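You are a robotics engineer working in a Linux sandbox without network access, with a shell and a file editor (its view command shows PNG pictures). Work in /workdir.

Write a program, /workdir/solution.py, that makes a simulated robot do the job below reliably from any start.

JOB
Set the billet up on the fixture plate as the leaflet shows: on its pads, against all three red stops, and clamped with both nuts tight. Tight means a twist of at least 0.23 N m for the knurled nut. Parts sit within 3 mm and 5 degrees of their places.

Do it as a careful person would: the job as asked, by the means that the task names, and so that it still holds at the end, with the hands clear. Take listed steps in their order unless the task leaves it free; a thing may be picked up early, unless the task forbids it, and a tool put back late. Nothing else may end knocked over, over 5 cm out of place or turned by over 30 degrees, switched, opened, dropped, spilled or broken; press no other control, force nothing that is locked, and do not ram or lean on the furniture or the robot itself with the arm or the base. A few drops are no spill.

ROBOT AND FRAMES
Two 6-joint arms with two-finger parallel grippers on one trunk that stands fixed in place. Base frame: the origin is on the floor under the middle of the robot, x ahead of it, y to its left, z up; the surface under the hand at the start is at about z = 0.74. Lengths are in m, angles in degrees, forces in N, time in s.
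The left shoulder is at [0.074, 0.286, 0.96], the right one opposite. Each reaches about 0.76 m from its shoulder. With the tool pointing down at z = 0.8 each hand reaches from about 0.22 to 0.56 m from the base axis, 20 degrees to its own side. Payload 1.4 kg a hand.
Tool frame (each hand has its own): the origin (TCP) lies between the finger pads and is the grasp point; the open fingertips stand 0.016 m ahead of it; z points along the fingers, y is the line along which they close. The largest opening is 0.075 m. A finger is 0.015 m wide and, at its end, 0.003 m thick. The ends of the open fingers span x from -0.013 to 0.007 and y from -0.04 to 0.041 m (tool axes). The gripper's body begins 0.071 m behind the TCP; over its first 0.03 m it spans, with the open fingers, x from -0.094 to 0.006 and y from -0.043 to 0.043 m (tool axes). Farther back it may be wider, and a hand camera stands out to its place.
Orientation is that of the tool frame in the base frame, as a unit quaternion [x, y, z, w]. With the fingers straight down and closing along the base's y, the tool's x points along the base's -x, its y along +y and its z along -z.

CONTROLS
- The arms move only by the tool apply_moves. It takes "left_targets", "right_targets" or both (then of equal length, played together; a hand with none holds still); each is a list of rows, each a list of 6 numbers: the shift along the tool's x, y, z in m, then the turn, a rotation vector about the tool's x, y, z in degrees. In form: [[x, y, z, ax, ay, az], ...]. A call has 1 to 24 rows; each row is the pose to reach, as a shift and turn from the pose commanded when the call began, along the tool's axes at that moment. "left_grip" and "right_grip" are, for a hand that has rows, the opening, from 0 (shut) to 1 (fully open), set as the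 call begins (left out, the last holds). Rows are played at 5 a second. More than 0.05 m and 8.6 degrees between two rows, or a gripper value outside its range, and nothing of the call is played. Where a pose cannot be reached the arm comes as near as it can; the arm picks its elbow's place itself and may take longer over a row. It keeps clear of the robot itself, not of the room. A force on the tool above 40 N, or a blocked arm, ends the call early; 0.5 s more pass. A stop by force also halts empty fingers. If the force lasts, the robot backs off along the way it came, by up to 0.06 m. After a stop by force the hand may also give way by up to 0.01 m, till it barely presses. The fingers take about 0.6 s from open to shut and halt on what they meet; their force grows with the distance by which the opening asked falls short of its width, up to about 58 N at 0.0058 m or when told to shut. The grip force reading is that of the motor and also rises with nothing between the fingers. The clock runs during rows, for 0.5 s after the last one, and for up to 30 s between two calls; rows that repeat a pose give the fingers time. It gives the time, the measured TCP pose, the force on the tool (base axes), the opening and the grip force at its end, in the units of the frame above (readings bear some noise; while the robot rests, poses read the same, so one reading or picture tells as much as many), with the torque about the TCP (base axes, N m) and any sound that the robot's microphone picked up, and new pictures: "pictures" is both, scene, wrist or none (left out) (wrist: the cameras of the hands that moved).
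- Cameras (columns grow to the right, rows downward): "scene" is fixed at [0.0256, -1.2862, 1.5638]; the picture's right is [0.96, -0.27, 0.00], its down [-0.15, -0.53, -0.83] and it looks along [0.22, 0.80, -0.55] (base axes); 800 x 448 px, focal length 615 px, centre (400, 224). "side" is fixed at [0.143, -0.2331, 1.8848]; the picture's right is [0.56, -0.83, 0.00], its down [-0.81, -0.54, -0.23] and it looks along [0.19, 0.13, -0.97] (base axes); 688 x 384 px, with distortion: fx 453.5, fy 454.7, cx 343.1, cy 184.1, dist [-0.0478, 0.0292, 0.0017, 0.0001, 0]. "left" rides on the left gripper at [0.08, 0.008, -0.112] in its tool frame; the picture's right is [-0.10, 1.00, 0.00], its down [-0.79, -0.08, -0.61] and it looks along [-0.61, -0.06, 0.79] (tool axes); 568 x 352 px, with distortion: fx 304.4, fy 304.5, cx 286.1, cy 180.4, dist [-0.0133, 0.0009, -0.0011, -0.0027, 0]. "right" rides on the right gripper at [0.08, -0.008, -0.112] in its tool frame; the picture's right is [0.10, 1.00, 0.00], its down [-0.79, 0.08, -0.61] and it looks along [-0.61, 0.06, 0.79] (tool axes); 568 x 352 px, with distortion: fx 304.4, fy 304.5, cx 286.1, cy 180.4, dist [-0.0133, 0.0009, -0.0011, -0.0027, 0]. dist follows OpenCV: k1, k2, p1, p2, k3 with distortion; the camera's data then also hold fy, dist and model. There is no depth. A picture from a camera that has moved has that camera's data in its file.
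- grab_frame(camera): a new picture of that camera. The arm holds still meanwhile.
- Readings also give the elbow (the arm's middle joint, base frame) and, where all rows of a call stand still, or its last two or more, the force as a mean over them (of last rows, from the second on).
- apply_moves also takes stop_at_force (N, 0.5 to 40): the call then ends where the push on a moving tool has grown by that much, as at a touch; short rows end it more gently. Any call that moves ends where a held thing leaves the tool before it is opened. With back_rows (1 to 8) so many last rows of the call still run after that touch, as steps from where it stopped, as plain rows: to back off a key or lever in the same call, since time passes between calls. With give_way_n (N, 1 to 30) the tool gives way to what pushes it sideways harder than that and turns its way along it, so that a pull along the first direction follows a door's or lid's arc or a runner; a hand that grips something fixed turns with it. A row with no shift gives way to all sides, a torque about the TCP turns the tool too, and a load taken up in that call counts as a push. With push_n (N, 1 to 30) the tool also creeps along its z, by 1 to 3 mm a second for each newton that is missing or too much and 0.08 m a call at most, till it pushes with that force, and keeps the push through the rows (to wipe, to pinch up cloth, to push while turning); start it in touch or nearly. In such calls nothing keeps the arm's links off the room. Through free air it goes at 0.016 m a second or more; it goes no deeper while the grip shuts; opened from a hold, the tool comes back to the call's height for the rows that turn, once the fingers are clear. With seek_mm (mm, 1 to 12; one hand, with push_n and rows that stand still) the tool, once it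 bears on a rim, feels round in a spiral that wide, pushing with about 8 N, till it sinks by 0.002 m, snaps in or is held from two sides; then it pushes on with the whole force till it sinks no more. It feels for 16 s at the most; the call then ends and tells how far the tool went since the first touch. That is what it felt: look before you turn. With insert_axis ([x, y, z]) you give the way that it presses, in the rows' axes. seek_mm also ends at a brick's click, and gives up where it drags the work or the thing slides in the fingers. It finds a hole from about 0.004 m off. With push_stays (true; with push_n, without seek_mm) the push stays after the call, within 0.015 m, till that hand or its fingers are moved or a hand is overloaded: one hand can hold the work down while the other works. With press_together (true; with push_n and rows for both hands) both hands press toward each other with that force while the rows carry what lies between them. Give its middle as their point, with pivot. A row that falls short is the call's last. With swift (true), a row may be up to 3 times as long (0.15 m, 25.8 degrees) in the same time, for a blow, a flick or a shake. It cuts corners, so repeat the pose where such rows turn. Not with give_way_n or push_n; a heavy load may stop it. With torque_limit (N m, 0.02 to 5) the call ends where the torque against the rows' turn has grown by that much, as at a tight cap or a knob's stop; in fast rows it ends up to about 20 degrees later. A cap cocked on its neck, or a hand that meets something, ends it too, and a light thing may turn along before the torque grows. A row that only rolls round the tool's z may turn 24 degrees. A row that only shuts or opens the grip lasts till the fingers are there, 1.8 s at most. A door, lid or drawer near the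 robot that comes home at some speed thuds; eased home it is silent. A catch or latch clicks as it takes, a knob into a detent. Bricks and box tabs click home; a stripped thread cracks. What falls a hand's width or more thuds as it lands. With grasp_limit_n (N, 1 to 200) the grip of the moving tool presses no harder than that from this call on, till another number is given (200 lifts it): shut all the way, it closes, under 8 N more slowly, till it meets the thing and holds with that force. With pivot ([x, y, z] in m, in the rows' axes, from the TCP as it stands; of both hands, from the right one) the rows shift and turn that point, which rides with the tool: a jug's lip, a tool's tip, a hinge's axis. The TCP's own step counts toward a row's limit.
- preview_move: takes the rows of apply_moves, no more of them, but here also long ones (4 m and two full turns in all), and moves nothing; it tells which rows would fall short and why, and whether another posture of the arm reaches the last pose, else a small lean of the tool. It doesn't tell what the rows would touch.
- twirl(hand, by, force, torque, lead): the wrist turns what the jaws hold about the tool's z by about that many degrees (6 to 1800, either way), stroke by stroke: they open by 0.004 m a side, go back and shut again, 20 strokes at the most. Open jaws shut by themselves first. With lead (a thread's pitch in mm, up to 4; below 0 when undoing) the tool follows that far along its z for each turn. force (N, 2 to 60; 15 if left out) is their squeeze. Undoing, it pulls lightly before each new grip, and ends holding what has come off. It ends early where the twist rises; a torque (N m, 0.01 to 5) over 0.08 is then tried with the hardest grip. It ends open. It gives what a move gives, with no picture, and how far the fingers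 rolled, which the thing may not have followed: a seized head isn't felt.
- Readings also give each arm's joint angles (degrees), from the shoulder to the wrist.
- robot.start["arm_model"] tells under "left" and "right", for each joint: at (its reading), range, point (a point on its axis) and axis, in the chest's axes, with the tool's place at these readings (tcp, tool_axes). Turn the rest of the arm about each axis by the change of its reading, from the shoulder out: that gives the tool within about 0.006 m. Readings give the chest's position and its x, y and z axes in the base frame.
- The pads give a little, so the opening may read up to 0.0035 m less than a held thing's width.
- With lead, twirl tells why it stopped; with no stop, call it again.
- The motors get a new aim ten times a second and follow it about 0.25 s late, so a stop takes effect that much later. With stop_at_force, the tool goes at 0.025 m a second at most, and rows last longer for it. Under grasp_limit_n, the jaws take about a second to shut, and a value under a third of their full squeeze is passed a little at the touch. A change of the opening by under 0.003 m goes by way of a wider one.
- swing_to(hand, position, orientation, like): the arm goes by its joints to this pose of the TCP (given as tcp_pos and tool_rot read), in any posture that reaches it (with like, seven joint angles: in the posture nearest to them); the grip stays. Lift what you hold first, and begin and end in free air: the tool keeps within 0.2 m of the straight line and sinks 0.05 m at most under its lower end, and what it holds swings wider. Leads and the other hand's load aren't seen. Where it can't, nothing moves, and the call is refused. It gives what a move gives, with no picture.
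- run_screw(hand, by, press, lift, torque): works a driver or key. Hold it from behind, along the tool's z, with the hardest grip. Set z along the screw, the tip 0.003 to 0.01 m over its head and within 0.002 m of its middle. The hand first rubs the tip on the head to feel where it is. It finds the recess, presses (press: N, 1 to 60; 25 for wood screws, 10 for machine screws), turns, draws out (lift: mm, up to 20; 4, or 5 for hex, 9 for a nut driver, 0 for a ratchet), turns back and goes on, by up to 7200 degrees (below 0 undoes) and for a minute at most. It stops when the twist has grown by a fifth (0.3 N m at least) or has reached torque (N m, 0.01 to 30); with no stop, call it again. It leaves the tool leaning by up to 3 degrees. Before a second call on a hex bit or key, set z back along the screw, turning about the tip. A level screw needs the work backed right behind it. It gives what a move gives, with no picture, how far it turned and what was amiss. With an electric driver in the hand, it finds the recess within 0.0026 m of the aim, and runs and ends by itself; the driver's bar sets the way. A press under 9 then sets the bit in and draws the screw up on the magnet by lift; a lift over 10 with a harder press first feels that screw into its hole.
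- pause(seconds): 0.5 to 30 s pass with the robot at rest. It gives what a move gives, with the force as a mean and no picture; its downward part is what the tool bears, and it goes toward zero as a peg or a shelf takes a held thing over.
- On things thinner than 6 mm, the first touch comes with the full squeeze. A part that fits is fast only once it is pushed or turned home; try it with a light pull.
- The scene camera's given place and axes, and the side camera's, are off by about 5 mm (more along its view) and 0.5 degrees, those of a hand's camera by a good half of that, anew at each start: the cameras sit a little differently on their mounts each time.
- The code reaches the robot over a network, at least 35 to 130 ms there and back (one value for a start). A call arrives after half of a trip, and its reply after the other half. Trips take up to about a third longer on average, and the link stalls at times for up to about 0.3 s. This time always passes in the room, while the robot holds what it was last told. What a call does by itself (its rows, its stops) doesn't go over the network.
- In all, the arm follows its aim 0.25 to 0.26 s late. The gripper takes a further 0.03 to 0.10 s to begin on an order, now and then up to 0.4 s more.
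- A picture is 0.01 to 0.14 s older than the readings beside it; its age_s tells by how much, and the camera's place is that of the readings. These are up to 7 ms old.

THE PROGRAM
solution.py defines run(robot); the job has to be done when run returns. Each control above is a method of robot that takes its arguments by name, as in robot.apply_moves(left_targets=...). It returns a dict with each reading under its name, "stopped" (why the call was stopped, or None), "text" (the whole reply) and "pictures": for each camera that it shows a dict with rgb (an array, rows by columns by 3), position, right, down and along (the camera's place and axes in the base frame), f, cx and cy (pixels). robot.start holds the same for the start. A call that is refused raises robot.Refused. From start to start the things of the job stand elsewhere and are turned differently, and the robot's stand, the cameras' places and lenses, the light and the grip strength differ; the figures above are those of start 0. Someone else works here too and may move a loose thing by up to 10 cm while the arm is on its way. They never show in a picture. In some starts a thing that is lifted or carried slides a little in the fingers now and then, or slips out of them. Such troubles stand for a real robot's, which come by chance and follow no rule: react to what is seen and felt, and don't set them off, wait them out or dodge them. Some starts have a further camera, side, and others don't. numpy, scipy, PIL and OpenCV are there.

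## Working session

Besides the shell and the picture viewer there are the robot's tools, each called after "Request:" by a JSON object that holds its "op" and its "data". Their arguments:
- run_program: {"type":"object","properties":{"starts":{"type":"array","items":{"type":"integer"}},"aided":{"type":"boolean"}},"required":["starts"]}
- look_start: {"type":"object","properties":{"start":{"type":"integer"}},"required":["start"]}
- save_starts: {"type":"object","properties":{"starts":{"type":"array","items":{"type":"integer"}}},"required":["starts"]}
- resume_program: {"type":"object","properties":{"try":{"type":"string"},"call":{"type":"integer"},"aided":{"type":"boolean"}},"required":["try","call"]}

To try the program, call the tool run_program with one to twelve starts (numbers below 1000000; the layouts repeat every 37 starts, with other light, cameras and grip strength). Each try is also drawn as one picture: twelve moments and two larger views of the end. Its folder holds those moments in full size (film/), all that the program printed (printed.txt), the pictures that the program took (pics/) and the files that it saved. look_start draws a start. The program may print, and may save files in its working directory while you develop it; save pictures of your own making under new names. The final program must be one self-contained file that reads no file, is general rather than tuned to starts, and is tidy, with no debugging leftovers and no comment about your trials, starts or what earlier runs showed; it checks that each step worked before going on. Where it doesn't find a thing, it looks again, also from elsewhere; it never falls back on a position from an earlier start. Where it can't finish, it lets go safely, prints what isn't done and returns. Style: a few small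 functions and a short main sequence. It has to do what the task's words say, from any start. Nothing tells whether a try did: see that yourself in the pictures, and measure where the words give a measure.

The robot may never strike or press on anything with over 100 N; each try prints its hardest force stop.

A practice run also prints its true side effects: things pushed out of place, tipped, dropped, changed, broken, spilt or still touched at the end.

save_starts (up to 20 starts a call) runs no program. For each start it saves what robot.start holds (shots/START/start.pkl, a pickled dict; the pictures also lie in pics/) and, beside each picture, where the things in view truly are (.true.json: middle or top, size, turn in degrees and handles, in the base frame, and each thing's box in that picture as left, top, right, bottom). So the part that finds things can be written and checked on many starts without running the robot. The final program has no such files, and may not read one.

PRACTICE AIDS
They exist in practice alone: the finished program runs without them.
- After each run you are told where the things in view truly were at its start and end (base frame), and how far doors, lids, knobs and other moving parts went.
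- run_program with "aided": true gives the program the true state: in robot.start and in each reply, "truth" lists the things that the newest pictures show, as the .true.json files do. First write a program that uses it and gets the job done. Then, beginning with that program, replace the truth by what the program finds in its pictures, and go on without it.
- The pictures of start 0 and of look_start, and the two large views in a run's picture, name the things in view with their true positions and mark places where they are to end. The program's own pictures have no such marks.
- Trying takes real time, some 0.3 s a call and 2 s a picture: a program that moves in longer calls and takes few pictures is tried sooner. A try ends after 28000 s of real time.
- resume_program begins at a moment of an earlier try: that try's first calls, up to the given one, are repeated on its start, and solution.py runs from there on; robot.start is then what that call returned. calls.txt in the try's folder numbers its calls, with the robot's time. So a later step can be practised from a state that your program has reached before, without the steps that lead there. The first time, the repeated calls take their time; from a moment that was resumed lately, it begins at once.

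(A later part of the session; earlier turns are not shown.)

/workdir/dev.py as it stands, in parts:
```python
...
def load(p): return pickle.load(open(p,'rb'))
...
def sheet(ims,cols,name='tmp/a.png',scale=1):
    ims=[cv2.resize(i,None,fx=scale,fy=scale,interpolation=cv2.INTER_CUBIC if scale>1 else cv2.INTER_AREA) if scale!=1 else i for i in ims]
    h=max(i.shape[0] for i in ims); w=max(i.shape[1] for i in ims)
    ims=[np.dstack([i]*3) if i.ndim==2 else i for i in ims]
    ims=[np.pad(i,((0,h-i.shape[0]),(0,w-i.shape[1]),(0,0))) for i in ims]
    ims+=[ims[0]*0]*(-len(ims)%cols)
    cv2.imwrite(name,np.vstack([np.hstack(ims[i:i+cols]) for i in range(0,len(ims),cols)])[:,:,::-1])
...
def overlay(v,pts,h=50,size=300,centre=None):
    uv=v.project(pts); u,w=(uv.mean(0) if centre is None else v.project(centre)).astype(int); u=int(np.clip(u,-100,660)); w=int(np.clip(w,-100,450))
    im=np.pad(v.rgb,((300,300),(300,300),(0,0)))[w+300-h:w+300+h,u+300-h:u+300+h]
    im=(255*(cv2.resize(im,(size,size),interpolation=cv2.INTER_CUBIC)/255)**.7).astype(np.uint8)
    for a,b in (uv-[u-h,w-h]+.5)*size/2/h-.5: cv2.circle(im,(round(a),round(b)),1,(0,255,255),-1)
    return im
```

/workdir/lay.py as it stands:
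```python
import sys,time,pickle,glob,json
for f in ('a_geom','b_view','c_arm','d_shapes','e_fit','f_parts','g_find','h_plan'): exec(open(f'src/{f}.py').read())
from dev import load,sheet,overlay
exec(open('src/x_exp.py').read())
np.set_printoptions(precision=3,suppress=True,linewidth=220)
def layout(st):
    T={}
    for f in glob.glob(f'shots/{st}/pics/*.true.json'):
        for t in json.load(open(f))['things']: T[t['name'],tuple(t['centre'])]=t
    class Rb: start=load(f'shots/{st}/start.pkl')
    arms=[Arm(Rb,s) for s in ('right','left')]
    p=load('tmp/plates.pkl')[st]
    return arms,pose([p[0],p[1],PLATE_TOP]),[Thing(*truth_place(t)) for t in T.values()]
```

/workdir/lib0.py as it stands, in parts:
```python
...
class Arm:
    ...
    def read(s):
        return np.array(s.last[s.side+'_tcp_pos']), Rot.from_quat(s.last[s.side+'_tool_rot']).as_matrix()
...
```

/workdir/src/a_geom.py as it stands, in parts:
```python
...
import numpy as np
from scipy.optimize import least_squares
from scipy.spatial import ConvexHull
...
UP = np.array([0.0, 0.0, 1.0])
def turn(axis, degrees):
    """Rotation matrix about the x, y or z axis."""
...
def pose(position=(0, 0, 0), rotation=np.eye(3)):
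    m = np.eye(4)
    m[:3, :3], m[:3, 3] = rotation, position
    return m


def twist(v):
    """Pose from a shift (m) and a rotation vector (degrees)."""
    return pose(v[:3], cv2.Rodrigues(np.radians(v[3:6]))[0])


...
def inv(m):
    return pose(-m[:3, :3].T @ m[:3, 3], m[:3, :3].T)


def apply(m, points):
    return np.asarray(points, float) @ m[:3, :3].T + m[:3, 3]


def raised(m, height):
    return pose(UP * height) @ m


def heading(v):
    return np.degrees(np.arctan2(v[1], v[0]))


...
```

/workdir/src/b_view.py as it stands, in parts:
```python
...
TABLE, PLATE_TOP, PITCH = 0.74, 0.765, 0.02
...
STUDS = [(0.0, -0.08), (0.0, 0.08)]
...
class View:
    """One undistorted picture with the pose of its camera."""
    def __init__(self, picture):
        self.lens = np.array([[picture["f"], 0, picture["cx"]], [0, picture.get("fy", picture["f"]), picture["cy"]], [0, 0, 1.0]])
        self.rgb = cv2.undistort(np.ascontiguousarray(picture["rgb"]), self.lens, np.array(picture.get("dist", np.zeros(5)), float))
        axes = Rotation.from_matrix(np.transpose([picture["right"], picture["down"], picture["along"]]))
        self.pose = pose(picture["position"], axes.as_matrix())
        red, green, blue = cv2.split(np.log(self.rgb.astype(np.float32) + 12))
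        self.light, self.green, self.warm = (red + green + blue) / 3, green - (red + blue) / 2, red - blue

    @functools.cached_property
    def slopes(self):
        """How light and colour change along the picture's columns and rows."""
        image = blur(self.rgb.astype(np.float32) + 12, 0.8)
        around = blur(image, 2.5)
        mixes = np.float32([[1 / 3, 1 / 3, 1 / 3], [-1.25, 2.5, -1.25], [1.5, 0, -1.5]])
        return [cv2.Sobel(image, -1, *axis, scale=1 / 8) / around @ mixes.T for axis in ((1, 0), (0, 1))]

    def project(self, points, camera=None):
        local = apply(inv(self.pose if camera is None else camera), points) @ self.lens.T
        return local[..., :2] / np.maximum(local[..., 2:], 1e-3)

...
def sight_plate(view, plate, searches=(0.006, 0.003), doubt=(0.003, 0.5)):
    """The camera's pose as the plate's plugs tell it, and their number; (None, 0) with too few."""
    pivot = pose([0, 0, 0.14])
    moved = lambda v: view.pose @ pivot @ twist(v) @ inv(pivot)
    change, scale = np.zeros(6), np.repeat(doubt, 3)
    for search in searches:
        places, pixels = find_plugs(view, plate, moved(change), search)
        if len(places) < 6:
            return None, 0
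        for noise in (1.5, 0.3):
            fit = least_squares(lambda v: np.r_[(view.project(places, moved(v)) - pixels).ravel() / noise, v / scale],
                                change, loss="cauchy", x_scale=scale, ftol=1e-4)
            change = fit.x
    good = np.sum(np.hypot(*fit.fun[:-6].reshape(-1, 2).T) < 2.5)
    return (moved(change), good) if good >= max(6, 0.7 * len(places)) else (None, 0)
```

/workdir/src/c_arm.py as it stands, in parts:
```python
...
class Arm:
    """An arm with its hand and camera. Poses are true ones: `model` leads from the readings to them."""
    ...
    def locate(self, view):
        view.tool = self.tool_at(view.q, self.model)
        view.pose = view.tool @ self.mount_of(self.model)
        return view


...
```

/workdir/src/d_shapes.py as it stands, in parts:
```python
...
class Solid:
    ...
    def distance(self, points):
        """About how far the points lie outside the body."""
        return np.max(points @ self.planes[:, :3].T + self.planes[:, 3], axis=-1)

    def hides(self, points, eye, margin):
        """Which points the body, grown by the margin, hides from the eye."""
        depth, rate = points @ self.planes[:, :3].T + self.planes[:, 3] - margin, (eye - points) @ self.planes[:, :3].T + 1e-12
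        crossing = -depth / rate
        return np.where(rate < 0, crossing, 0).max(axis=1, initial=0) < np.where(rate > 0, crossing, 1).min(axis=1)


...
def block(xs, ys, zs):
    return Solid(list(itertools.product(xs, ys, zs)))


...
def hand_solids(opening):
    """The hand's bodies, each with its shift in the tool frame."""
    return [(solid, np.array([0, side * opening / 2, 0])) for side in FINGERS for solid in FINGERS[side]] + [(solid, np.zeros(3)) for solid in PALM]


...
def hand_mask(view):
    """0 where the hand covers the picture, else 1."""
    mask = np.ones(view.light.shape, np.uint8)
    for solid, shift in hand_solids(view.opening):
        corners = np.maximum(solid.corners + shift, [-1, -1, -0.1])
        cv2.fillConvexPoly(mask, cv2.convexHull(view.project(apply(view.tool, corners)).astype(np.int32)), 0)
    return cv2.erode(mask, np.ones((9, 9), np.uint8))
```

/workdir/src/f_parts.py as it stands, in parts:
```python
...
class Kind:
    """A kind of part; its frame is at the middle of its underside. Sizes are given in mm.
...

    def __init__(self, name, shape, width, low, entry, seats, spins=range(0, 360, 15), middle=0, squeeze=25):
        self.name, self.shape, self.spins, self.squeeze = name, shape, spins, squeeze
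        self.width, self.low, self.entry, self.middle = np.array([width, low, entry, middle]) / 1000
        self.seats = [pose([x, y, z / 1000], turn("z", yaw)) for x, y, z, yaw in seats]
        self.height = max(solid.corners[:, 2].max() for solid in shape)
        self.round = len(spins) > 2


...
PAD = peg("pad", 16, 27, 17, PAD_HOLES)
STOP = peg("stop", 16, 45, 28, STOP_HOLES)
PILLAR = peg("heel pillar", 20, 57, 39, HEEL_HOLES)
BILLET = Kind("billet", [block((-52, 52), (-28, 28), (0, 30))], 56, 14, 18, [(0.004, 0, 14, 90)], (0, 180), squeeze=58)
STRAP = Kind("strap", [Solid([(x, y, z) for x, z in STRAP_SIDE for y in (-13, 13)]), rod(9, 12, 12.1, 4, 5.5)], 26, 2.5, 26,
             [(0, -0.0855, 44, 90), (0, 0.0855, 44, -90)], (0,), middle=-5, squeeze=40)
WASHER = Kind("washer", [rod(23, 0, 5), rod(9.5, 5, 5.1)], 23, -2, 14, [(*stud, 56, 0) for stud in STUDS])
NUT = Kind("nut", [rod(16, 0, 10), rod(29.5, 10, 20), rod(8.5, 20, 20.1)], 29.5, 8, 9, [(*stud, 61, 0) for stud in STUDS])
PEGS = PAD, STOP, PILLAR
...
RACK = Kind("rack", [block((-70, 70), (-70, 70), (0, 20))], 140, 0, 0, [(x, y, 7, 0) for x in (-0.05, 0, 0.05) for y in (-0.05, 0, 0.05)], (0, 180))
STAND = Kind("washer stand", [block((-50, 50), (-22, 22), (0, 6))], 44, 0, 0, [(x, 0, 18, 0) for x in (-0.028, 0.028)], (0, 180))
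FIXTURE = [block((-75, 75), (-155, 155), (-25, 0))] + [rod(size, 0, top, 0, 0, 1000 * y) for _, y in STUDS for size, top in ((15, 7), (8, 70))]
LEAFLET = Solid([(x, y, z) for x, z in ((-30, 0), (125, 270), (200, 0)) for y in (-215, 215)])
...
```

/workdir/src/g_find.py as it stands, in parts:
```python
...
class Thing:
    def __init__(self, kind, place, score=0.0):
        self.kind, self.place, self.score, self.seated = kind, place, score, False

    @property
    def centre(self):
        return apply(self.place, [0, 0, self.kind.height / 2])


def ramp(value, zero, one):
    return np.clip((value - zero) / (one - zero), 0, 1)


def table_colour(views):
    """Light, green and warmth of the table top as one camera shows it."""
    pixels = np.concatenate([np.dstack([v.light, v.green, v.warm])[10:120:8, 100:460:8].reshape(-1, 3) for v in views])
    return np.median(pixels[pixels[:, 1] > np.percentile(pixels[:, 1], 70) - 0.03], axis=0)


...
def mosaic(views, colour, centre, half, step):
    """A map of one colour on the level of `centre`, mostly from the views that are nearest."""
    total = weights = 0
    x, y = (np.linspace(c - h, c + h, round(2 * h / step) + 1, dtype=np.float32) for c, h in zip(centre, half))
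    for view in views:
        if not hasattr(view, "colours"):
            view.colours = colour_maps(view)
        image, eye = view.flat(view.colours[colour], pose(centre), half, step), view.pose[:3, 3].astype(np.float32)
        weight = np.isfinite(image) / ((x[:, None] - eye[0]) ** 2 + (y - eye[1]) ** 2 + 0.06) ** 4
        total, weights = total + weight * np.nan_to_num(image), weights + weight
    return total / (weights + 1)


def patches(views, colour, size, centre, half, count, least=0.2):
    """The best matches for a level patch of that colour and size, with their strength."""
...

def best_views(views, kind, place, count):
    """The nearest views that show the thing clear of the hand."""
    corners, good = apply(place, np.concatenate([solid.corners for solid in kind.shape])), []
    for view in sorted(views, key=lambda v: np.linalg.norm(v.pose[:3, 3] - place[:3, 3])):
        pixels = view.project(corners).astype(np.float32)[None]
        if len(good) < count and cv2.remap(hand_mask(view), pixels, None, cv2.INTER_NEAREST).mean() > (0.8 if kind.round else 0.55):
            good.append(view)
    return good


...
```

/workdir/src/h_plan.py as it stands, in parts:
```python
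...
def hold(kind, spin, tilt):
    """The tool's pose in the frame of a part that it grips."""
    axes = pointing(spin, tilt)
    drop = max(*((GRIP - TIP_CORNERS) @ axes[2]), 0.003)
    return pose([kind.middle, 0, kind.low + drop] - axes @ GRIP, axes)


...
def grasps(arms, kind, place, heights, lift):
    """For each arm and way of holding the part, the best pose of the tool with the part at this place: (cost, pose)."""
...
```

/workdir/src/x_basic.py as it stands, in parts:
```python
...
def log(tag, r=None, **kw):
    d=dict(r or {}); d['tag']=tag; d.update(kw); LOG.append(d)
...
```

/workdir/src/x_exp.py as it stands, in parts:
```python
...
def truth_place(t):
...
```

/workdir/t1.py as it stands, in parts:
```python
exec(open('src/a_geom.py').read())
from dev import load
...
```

View /workdir/tmp/a.png

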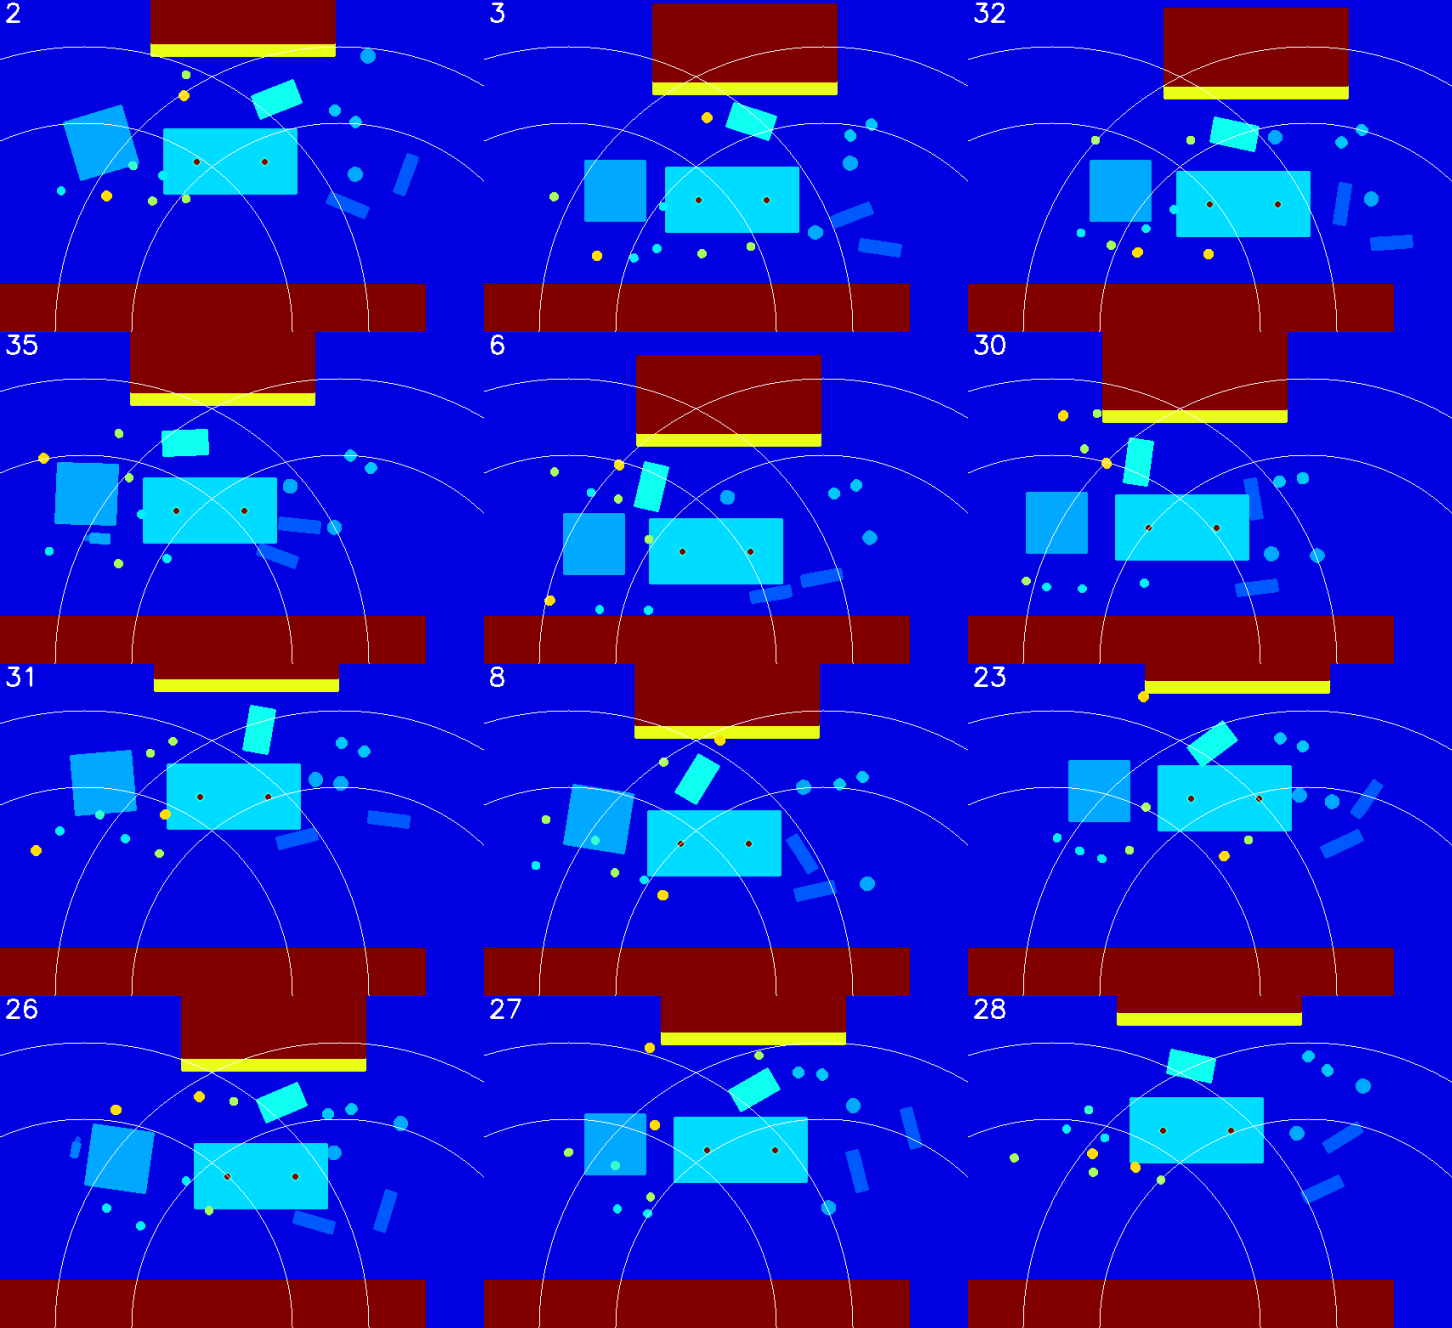

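```bash
cd /workdir
cat > src/e_fit.py <<'E'


# ---------------------------------------------------------------- fitting a shape to the edges in pictures

def outline(shape, place, view, blockers):
    """Points on the edges that the view shows of the shape, and each one's extent in the picture."""
    points, along, *normals = np.concatenate([solid.edges for solid in shape]).transpose(1, 0, 2)
    eye = apply(inv(place), view.eye)
    first, second = (np.sum(normal * (eye - points), axis=1) > 0 for normal in normals)
    keep = (first != second) | (first & (np.sum(normals[0] * normals[1], axis=1) < 0.96))
    points, along = apply(place, points[keep]), along[keep] @ place[:3, :3].T
    pixels = view.project(points)
    keep = np.all((pixels > 6) & (pixels < np.array(view.light.shape[::-1]) - 6), axis=1)
    hand = [(solid, view.tool @ pose(shift), 0.0006) for solid, shift in hand_solids(view.opening)]
    for solid, where, margin in [(solid, place, -0.0003) for solid in shape] + [(*b, -0.0003) for b in blockers] + hand:
        keep &= ~solid.hides(apply(inv(where), points), apply(inv(where), view.eye), margin)
    return points[keep], (view.project(points + along) - pixels)[keep]


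def edge_evidence(view, points, extents):
    """For each set of points, how clearly an edge runs through them in the given directions."""
    pixels = view.project(points).astype(np.float32)
    dx, dy = (cv2.remap(slope, pixels, None, cv2.INTER_LINEAR) for slope in view.slopes)
    lengths = np.linalg.norm(extents, axis=1)
    tx, ty = (extents / lengths[:, None]).astype(np.float32).T[..., None]
    across, along = (np.sqrt(np.einsum("ijk,ijk->ij", v, v)) for v in (dx * ty - dy * tx, dx * tx + dy * ty))
    return np.log((across + 0.015) / (0.7 * along + 0.02)) @ lengths / lengths.sum()


def fit(shape, place, view, pivot, shifts, turns=(), blockers=()):
    """The shift and the turn about `pivot`, within those given, that best fit the edges; and how clear these are."""
    points, extents = outline(shape, place, view, blockers)
    freedoms, best = np.array([np.r_[s, 0, 0, 0] for s in shifts] + [np.r_[0, 0, 0, t] for t in turns]), 0
    if np.linalg.norm(extents, axis=1).sum() < 20:
        return np.zeros(6), 0.0
    random = np.random.default_rng(0)
    for reach in (1, 0.3, 0.15, 0.08, 0.04, 0.02):
        trials = np.clip(best + reach * random.uniform(-1, 1, (100 * len(freedoms) ** 2 if reach == 1 else 60, len(freedoms))), -1, 1)
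        trials[0] = best
        moves = trials @ freedoms
        turned = (points - pivot) @ Rotation.from_rotvec(-moves[:, 3:], degrees=True).as_matrix()
        scores = edge_evidence(view, turned + pivot + moves[:, None, :3], extents)
        k = np.argmax(scores - 0.03 * np.sum(trials**2, axis=1))
        best = trials[k]
    return moves[k], scores[k]


def moved(place, pivot, move):
    return pose(pivot) @ twist(move) @ pose(-pivot) @ place


def measure(kind, place, views, reach, slack=0.002, blockers=()):
    """Fits a part in each view. Gives the place where the lines of sight meet, and a score for clear edges that agree."""
    middle = apply(place, [0, 0, kind.height / 2])
    turns = [] if kind.round and abs(place[2, 2]) > 0.7 else [UP * reach * (1500 if kind.round else 700)]
    planes = np.array([null_space([middle - view.eye]).T for view in views])
    moves, scores = map(np.array, zip(*(fit(kind.shape, place, view, middle, reach * plane, turns, blockers) for view, plane in zip(views, planes))))
    across, misses = planes.transpose(0, 2, 1) @ planes, 0
    errors = np.array([0.05 * np.sum((view.eye - middle) ** 2) for view in views])
    for _ in range(6):
        weights = np.maximum(scores, 0.01) ** 2 / (errors**2 + misses**2)
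        firmness = np.diag([2500, 2500, slack**-2]) + np.tensordot(weights, across, 1)
        shift = np.linalg.solve(firmness, np.einsum("i,ijk,ik->j", weights, across, moves[:, :3]))
        misses = np.linalg.norm(np.einsum("ijk,ik->ij", across, moves[:, :3] - shift), axis=1)
    spin = np.average(moves[:, 3:], axis=0, weights=weights)
    return moved(place, middle, np.r_[shift, spin]), np.mean(scores * np.exp(-(misses / (0.003 + errors)) ** 2))
E
python - <<'E'
s=open('src/a_geom.py').read()
s=s.replace("from scipy.optimize","from scipy.linalg import null_space\nfrom scipy.optimize")
open('src/a_geom.py','w').write(s)
s=open('src/b_view.py').read()
s=s.replace('''    @functools.cached_property
    def slopes''','''    @property
    def eye(self):
        return self.pose[:3, 3]

    @functools.cached_property
    def slopes''')
s=s.replace("moved = lambda v","camera = lambda v").replace("moved(change)","camera(change)").replace("moved(v)","camera(v)")
open('src/b_view.py','w').write(s)
s=open('src/g_find.py').read()
i=s.index('def best_views'); 
s=s[:i]+'''def best_views(views, kind, place, count=4):
    """The nearest views that show the thing clear of the hand."""
    corners, good = apply(place, np.concatenate([solid.corners for solid in kind.shape])), []
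    for view in sorted(views, key=lambda v: np.linalg.norm(v.eye - place[:3, 3])):
        pixels = view.project(corners).astype(np.float32)[None]
        if len(good) < count and cv2.remap(hand_mask(view), pixels, None, cv2.INTER_NEAREST).mean() > (0.7 if kind.round else 0.5):
            good.append(view)
    return good


def postures(kind, spot, lying):
    """The ways in which a part may rest at this spot."""
    if lying:
        head = pose([-(kind.height + 0.013) / 2, 0, kind.width / 2], turn("y", 90))
        return [spot @ pose(rotation=turn("z", yaw)) @ head for yaw in range(0, 360, 24 if kind is PAD else 180)]
    upright = [spot @ pose(rotation=turn("z", yaw)) for yaw in ((0, 180) if kind is STRAP else (0,))]
    return upright + [raised(spot, kind.height) @ pose(rotation=turn("y", 180))] * (kind in (PAD, NUT))


SIGNS = {  # for each way of resting: lying or not, and the colour, size and height of the patch that it shows
    RACK: [(False, "wood", (0.14, 0.14), 0.02)],
    STAND: [(False, "wood", (0.1, 0.044), 0.006)],
    BILLET: [(False, "grey", (0.104, 0.056), 0.03)],
    STRAP: [(False, "dark", (0.094, 0.026), 0.009)],
    NUT: [(False, "yellow", (0.03, 0.03), 0.017)],
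    STOP: [(False, "red", (0.016, 0.016), 0.038), (True, "red", (0.032, 0.016), 0.008)],
    PAD: [(False, "yellow", (0.016, 0.016), 0.022), (True, "yellow", (0.016, 0.016), 0.008)],
    WASHER: [(False, "grey", (0.024, 0.024), 0.005)],
    PILLAR: [(False, "grey", (0.02, 0.02), 0.057), (True, "grey", (0.044, 0.016), 0.016)],
}


def find_leaflet(views, plate):
    """The leaflet's place, from its pale lower edge beyond the plate."""
    step, half, centre = 0.004, np.array([0.3, 0.45]), np.r_[plate[:2, 3] + [0.3, 0], TABLE]
    image, grid, found = mosaic(views, "pale", centre, half, step), np.dstack(np.mgrid[-60:61, -60:61]) * step, []
    for yaw in range(-20, 21, 2):
        x, y = (grid @ turn("z", yaw)[:2, :2]).transpose(2, 0, 1)
        inside, around = (x > 0) & (x < 0.03) & (abs(y) < 0.21), (abs(x) < 0.03) & (abs(y) < 0.235)
        match = cv2.filter2D(image, -1, (2.0 * inside - around) / inside.sum())[35:115]
        i, j = np.unravel_index(match.argmax(), match.shape)
        found.append((match.max(), pose(centre + [(i + 35) * step - half[0], j * step - half[1], 0], turn("z", yaw))))
    return Thing(LEAFLET, *max(found, key=lambda f: f[0])[::-1])
'''
s=s.replace('''    @property
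    def centre(self):
        return apply(self.place, [0, 0, self.kind.height / 2])
''','''    @property
    def centre(self):
        return apply(self.place, [0, 0, self.kind.height / 2])

    def covers(self, point, margin=0.0):
        """Whether the thing lies at, over or under this point."""
        column = apply(inv(self.place), [[*point[:2], z] for z in np.arange(TABLE, TABLE + 0.12, 0.003)])
        return any(solid.distance(column).min() < margin for solid in self.kind.shape)
''').replace("view.pose[:3, 3].astype","view.eye.astype")
open('src/g_find.py','w').write(s)
s=open('src/f_parts.py').read()
i=s.index('FIXTURE = ')
s=s[:i]+'''PLATE = Kind("plate", [block((-75, 75), (-155, 155), (-25, 0))]
             + [rod(size, 0, top, y=1000 * y) for _, y in STUDS for size, top in ((15, 7), (8, 70))])
LEAFLET = Kind("leaflet", [block((15 * k - 4, 200), (-215, 215), (0, 26 * k + 20)) for k in range(11)])
TRUNK = Kind("trunk", [block((-100, 168), (-500, 500), (600, 853))] + [rod(100, 800, 1100, x=60, y=y) for y in (-300, 300)])
'''
s=s.replace("width, low, entry, seats, spins=range","width=0, low=0, entry=0, seats=(), spins=range")
open('src/f_parts.py','w').write(s)
E
cat > src/i_bench.py <<'E'


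# ---------------------------------------------------------------- the bench and what is on it

class Bench:
    """The arms, and what is known of the things before them."""

    def __init__(self, robot):
        self.arms = [Arm(robot, side) for side in ("right", "left")]
        self.things = [Thing(TRUNK, pose())]

    def of(self, *kinds):
        return [thing for thing in self.things if thing.kind in kinds]

    @property
    def plate(self):
        return self.of(PLATE)[0].place

    def bodies(self, without=None):
        return [(solid, thing.place) for thing in self.things if thing is not without for solid in thing.kind.shape]

    def blockers(self, point, without=None):
        """The bodies that may hide something at this point."""
        near = [thing for thing in self.things if thing is not without and thing.covers(point, 0.07)]
        return [(solid, thing.place) for thing in near for solid in thing.kind.shape]

    def support(self, kind, point, lying):
        """The height on which a part at this point rests."""
        for holder in self.of(RACK if kind in PEGS else STAND if kind is WASHER else None):
            for seat in holder.kind.seats:
                if not lying and np.linalg.norm((holder.place @ seat)[:2, 3] - point[:2]) < 0.016:
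                    return TABLE + seat[2, 3]
        tops = [PLATE_TOP if thing.kind is PLATE else thing.place[2, 3] + thing.kind.height
                for thing in self.of(PLATE, RACK, STAND, BILLET) if thing.covers(point, -0.002) and thing.kind is not kind]
        return max(tops, default=TABLE)


def candidates(bench, kind, views, centre, half, count):
    """What looks like this kind in the views around `centre` and is not taken by a known thing; the best first."""
    found = []
    for (lying, colour, size, height), level in itertools.product(SIGNS[kind], (TABLE, TABLE + 0.02)):
        for strength, patch in patches(views, colour, size, np.r_[centre[:2], level + height], half, count):
            point = patch[:3, 3]
            support = bench.support(kind, point, lying)
            taken = any(thing.covers(point, 0.003) for thing in bench.things if thing.kind not in (RACK, STAND) or not kind.round)
            places = postures(kind, pose([*point[:2], support], patch[:3, :3]), lying)
            seeing = best_views(views, kind, places[0])
            if seeing and not taken and abs(support - level) < 0.01:
                fits = [measure(kind, place, seeing, 0.007, blockers=bench.blockers(point) * kind.round) for place in places]
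                place, score = max(fits, key=lambda f: f[1])
                found.append(Thing(kind, place, strength * score))
    return sorted(found, key=lambda thing: -thing.score)
E
cat > prep.py <<'E'
import sys,time,pickle,glob
for f in ('a_geom','b_view','c_arm','d_shapes','e_fit','f_parts','g_find','h_plan','i_bench'): exec(open(f'src/{f}.py').read())
from dev import load,sheet,overlay
exec(open('src/x_exp.py').read())
np.set_printoptions(precision=2,suppress=True,linewidth=220)
STARTS=(100,101,111,120,125,128,134,146)
def survey(st,cal=True):
    L=load(glob.glob(f'runs/01[45]_start{st}/log.pkl')[0])
    class Rb: start=L[-1]
    B=Bench(Rb); arms=B.arms; V=[]; truth={}
    for l in L[:-1]:
        A=arms[l['side']=='left']; v=View(l['pictures'][A.side]); v.arm,v.q,v.opening,v.tag=A,l['q'],.075,l['tag']; V.append(A.locate(v))
        for t in l['truth']: truth[t['name'],tuple(t['centre'])]=t
    for A in arms: A.table=table_colour([v for v in V if v.arm is A and v.tag=='survey'])
    if cal:
        M,P=load(f'tmp/sv{st}.pkl')
        for A,m in zip(arms,M): A.model=m
        for v in V: v.arm.locate(v)
        B.things.append(Thing(PLATE,P))
    return B,V,list(truth.values())
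E
cat > tmp/m5.py <<'E'
from prep import *
C=np.array([.51,-.06,0]); H=(.39,.66)
for st in STARTS:
    B,V,T=survey(st)
    TT=[Thing(*truth_place(t)) for t in T if t['name']!='leaflet']; t0=time.time()
    L=find_leaflet(V,B.plate); B.things.append(L); print('==',st,L.place[:2,3],round(heading(L.place[:,0])),round(L.score,2))
    for K in SIGNS:
        out=[]; need=1 if K in (RACK,STAND) else len(K.seats)
        cs=candidates(B,K,V,C,H,need+(2 if not K.round else 8)); k=0
        for th in cs:
            if any(t.covers(th.centre,.006) for t in B.of(K)): continue
            n=min(TT,key=lambda t:np.linalg.norm(t.centre-th.centre)); d=np.linalg.norm(n.centre-th.centre)
            ok=n.kind is K and d<.03 and abs(n.place[2,2]-th.place[2,2])<.3 and (K is not STRAP or n.place[:3,0]@th.place[:3,0]>.9)
            out.append(f"{'*' if ok else '' if d>.022 else n.kind.name[:3]}{'L' if abs(th.place[2,2])<.5 else 'I' if th.place[2,2]<0 else 'U'}{th.score:.2f}")
            if k<need: B.things.append(th)
            k+=1
        print(f'{K.name[:4]}',*out[:need+2],end=' | ')
    print(round(time.time()-t0),'s')
E
python - < tmp/m5.py
```

```text
== 100 [ 0.73 -0.05] -10 0.84
rack *U1.65 U0.02 | wash *U1.03 | bill *U1.10 | stra strU1.42 strU1.32 U0.48 U0.17 | nut *U1.51 *U1.38 padI0.47 padI0.32 | stop *U1.54 *L1.17 *U1.15 L0.42 L0.21 | pad *U1.49 *U1.36 *U1.35 | wash *U1.10 *U1.02 U0.20 | heel *U0.93 *U0.77 L0.34 U0.09 | 28 s
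== 101 [ 0.76 -0.18] 4 0.84
rack *U1.55 U0.02 | wash wasU1.06 | bill *U1.20 | stra U1.57 U1.40 U0.21 | nut *U1.85 *U1.45 padI0.42 padI0.36 | stop *U1.42 *U1.40 *U1.22 L0.45 L0.42 | pad *U1.59 *U1.52 *U1.32 | wash *U1.03 wasU0.95 | heel *U0.89 *U0.63 U0.11 U0.08 | 30 s
== 111 [ 0.64 -0.18] -2 0.73
rack *U1.38 | wash *U1.07 | bill *U0.96 U0.15 | stra strU1.67 strU1.49 U0.22 U0.18 | nut *U1.57 *U1.52 padI0.29 padI0.27 | stop *U1.27 *U1.09 *U1.07 L0.70 L0.24 | pad *U1.12 *U1.02 *L0.70 | wash *U1.16 *U1.13 | heel *U0.88 *U0.85 U0.27 U0.22 | 26 s
== 120 [0.72 0.  ] 0 0.81
rack *U1.53 | wash *U1.08 | bill *U1.16 | stra strU1.49 strU1.33 U0.24 | nut *U1.67 *U1.58 padI0.35 padI0.24 | stop *U1.31 *U1.29 *U1.16 L0.24 U0.11 | pad *U1.27 *U1.02 *I0.47 | wash *U1.03 *U1.00 U0.28 | heel *U1.12 *U0.71 L0.41 U0.16 | 28 s
== 125 [ 0.61 -0.15] -10 0.83
rack *U1.47 | wash *U0.99 | bill *U1.51 | stra strU1.43 strU1.27 | nut *U1.66 *U1.51 padI0.28 padI0.25 | stop *U1.65 *U1.19 *U0.94 L0.40 L0.39 | pad *U1.40 *U1.26 *U0.87 U0.20 | wash *U0.96 *U0.93 | heel *U1.00 *U0.97 L0.23 U0.20 | 27 s
== 128 [ 0.72 -0.12] -6 0.8
rack *U1.33 U0.02 | wash *U0.82 | bill *U1.23 | stra strU1.39 strU1.38 U0.37 | nut *U1.48 *U1.42 padI0.32 padI0.27 | stop *U1.42 *U1.35 *U1.14 L0.21 U0.09 | pad *U1.14 *U1.07 *U1.04 | wash *U0.98 *U0.86 heeU0.20 heeU0.19 | heel *L0.79 *U0.64 L0.27 U0.22 | 33 s
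== 134 [ 0.83 -0.1 ] -6 0.84
rack *U1.60 wasU0.01 | wash *U1.11 | bill *U1.20 | stra strU1.59 strU1.49 U0.10 | nut *U1.70 *U1.65 padI0.41 padI0.39 | stop *U1.47 *U1.33 *U1.31 stoL0.10 | pad *U1.43 *U1.42 *U1.24 | wash *U1.16 *U1.15 U0.12 | heel *U1.02 *U0.39 U0.24 U0.24 | 32 s
== 146 [ 0.69 -0.05] 18 0.82
rack *U1.47 | wash *U1.00 | bill *U1.53 | stra strU1.15 strU1.13 | nut *U1.62 *U1.48 padI0.39 padI0.36 | stop *U1.82 *U1.32 *U1.31 L0.42 stoL0.20 | pad *U1.76 *U1.33 *U1.29 | wash *U1.29 *U1.23 U0.32 heeU0.12 | heel *U0.98 *L0.80 L0.32 U0.24 | 24 s
```

```bash
cd /workdir && sed -i 's/for yaw in range(-20, 21, 2):/for yaw in range(-30, 31, 2):/' src/g_find.py && cat > tmp/x.py <<'E'
from prep import *
C=np.array([.51,-.06,0]); H=(.39,.66); ims=[]
for st in (100,111,128,146):
    B,V,T=survey(st)
    for th in candidates(B,STRAP,V,C,H,4)[:2]:
        vs=best_views(V,STRAP,th.place)
        print(st,[round(measure(STRAP,p,vs,.004)[1],2) for p in postures(STRAP,th.place,False)])
        ims.append(overlay(vs[0],outline(STRAP.shape,th.place,vs[0],[])[0][::2],h=70,centre=th.centre))
sheet(ims,4)
E
python - < tmp/x.py
```

```text
100 [np.float64(1.73), np.float64(1.12)]
100 [np.float64(1.54), np.float64(1.36)]
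111 [np.float64(1.96), np.float64(1.54)]
111 [np.float64(1.75), np.float64(1.33)]
128 [np.float64(1.64), np.float64(1.19)]
128 [np.float64(1.62), np.float64(1.2)]
146 [np.float64(1.63), np.float64(1.01)]
146 [np.float64(1.71), np.float64(1.15)]
```

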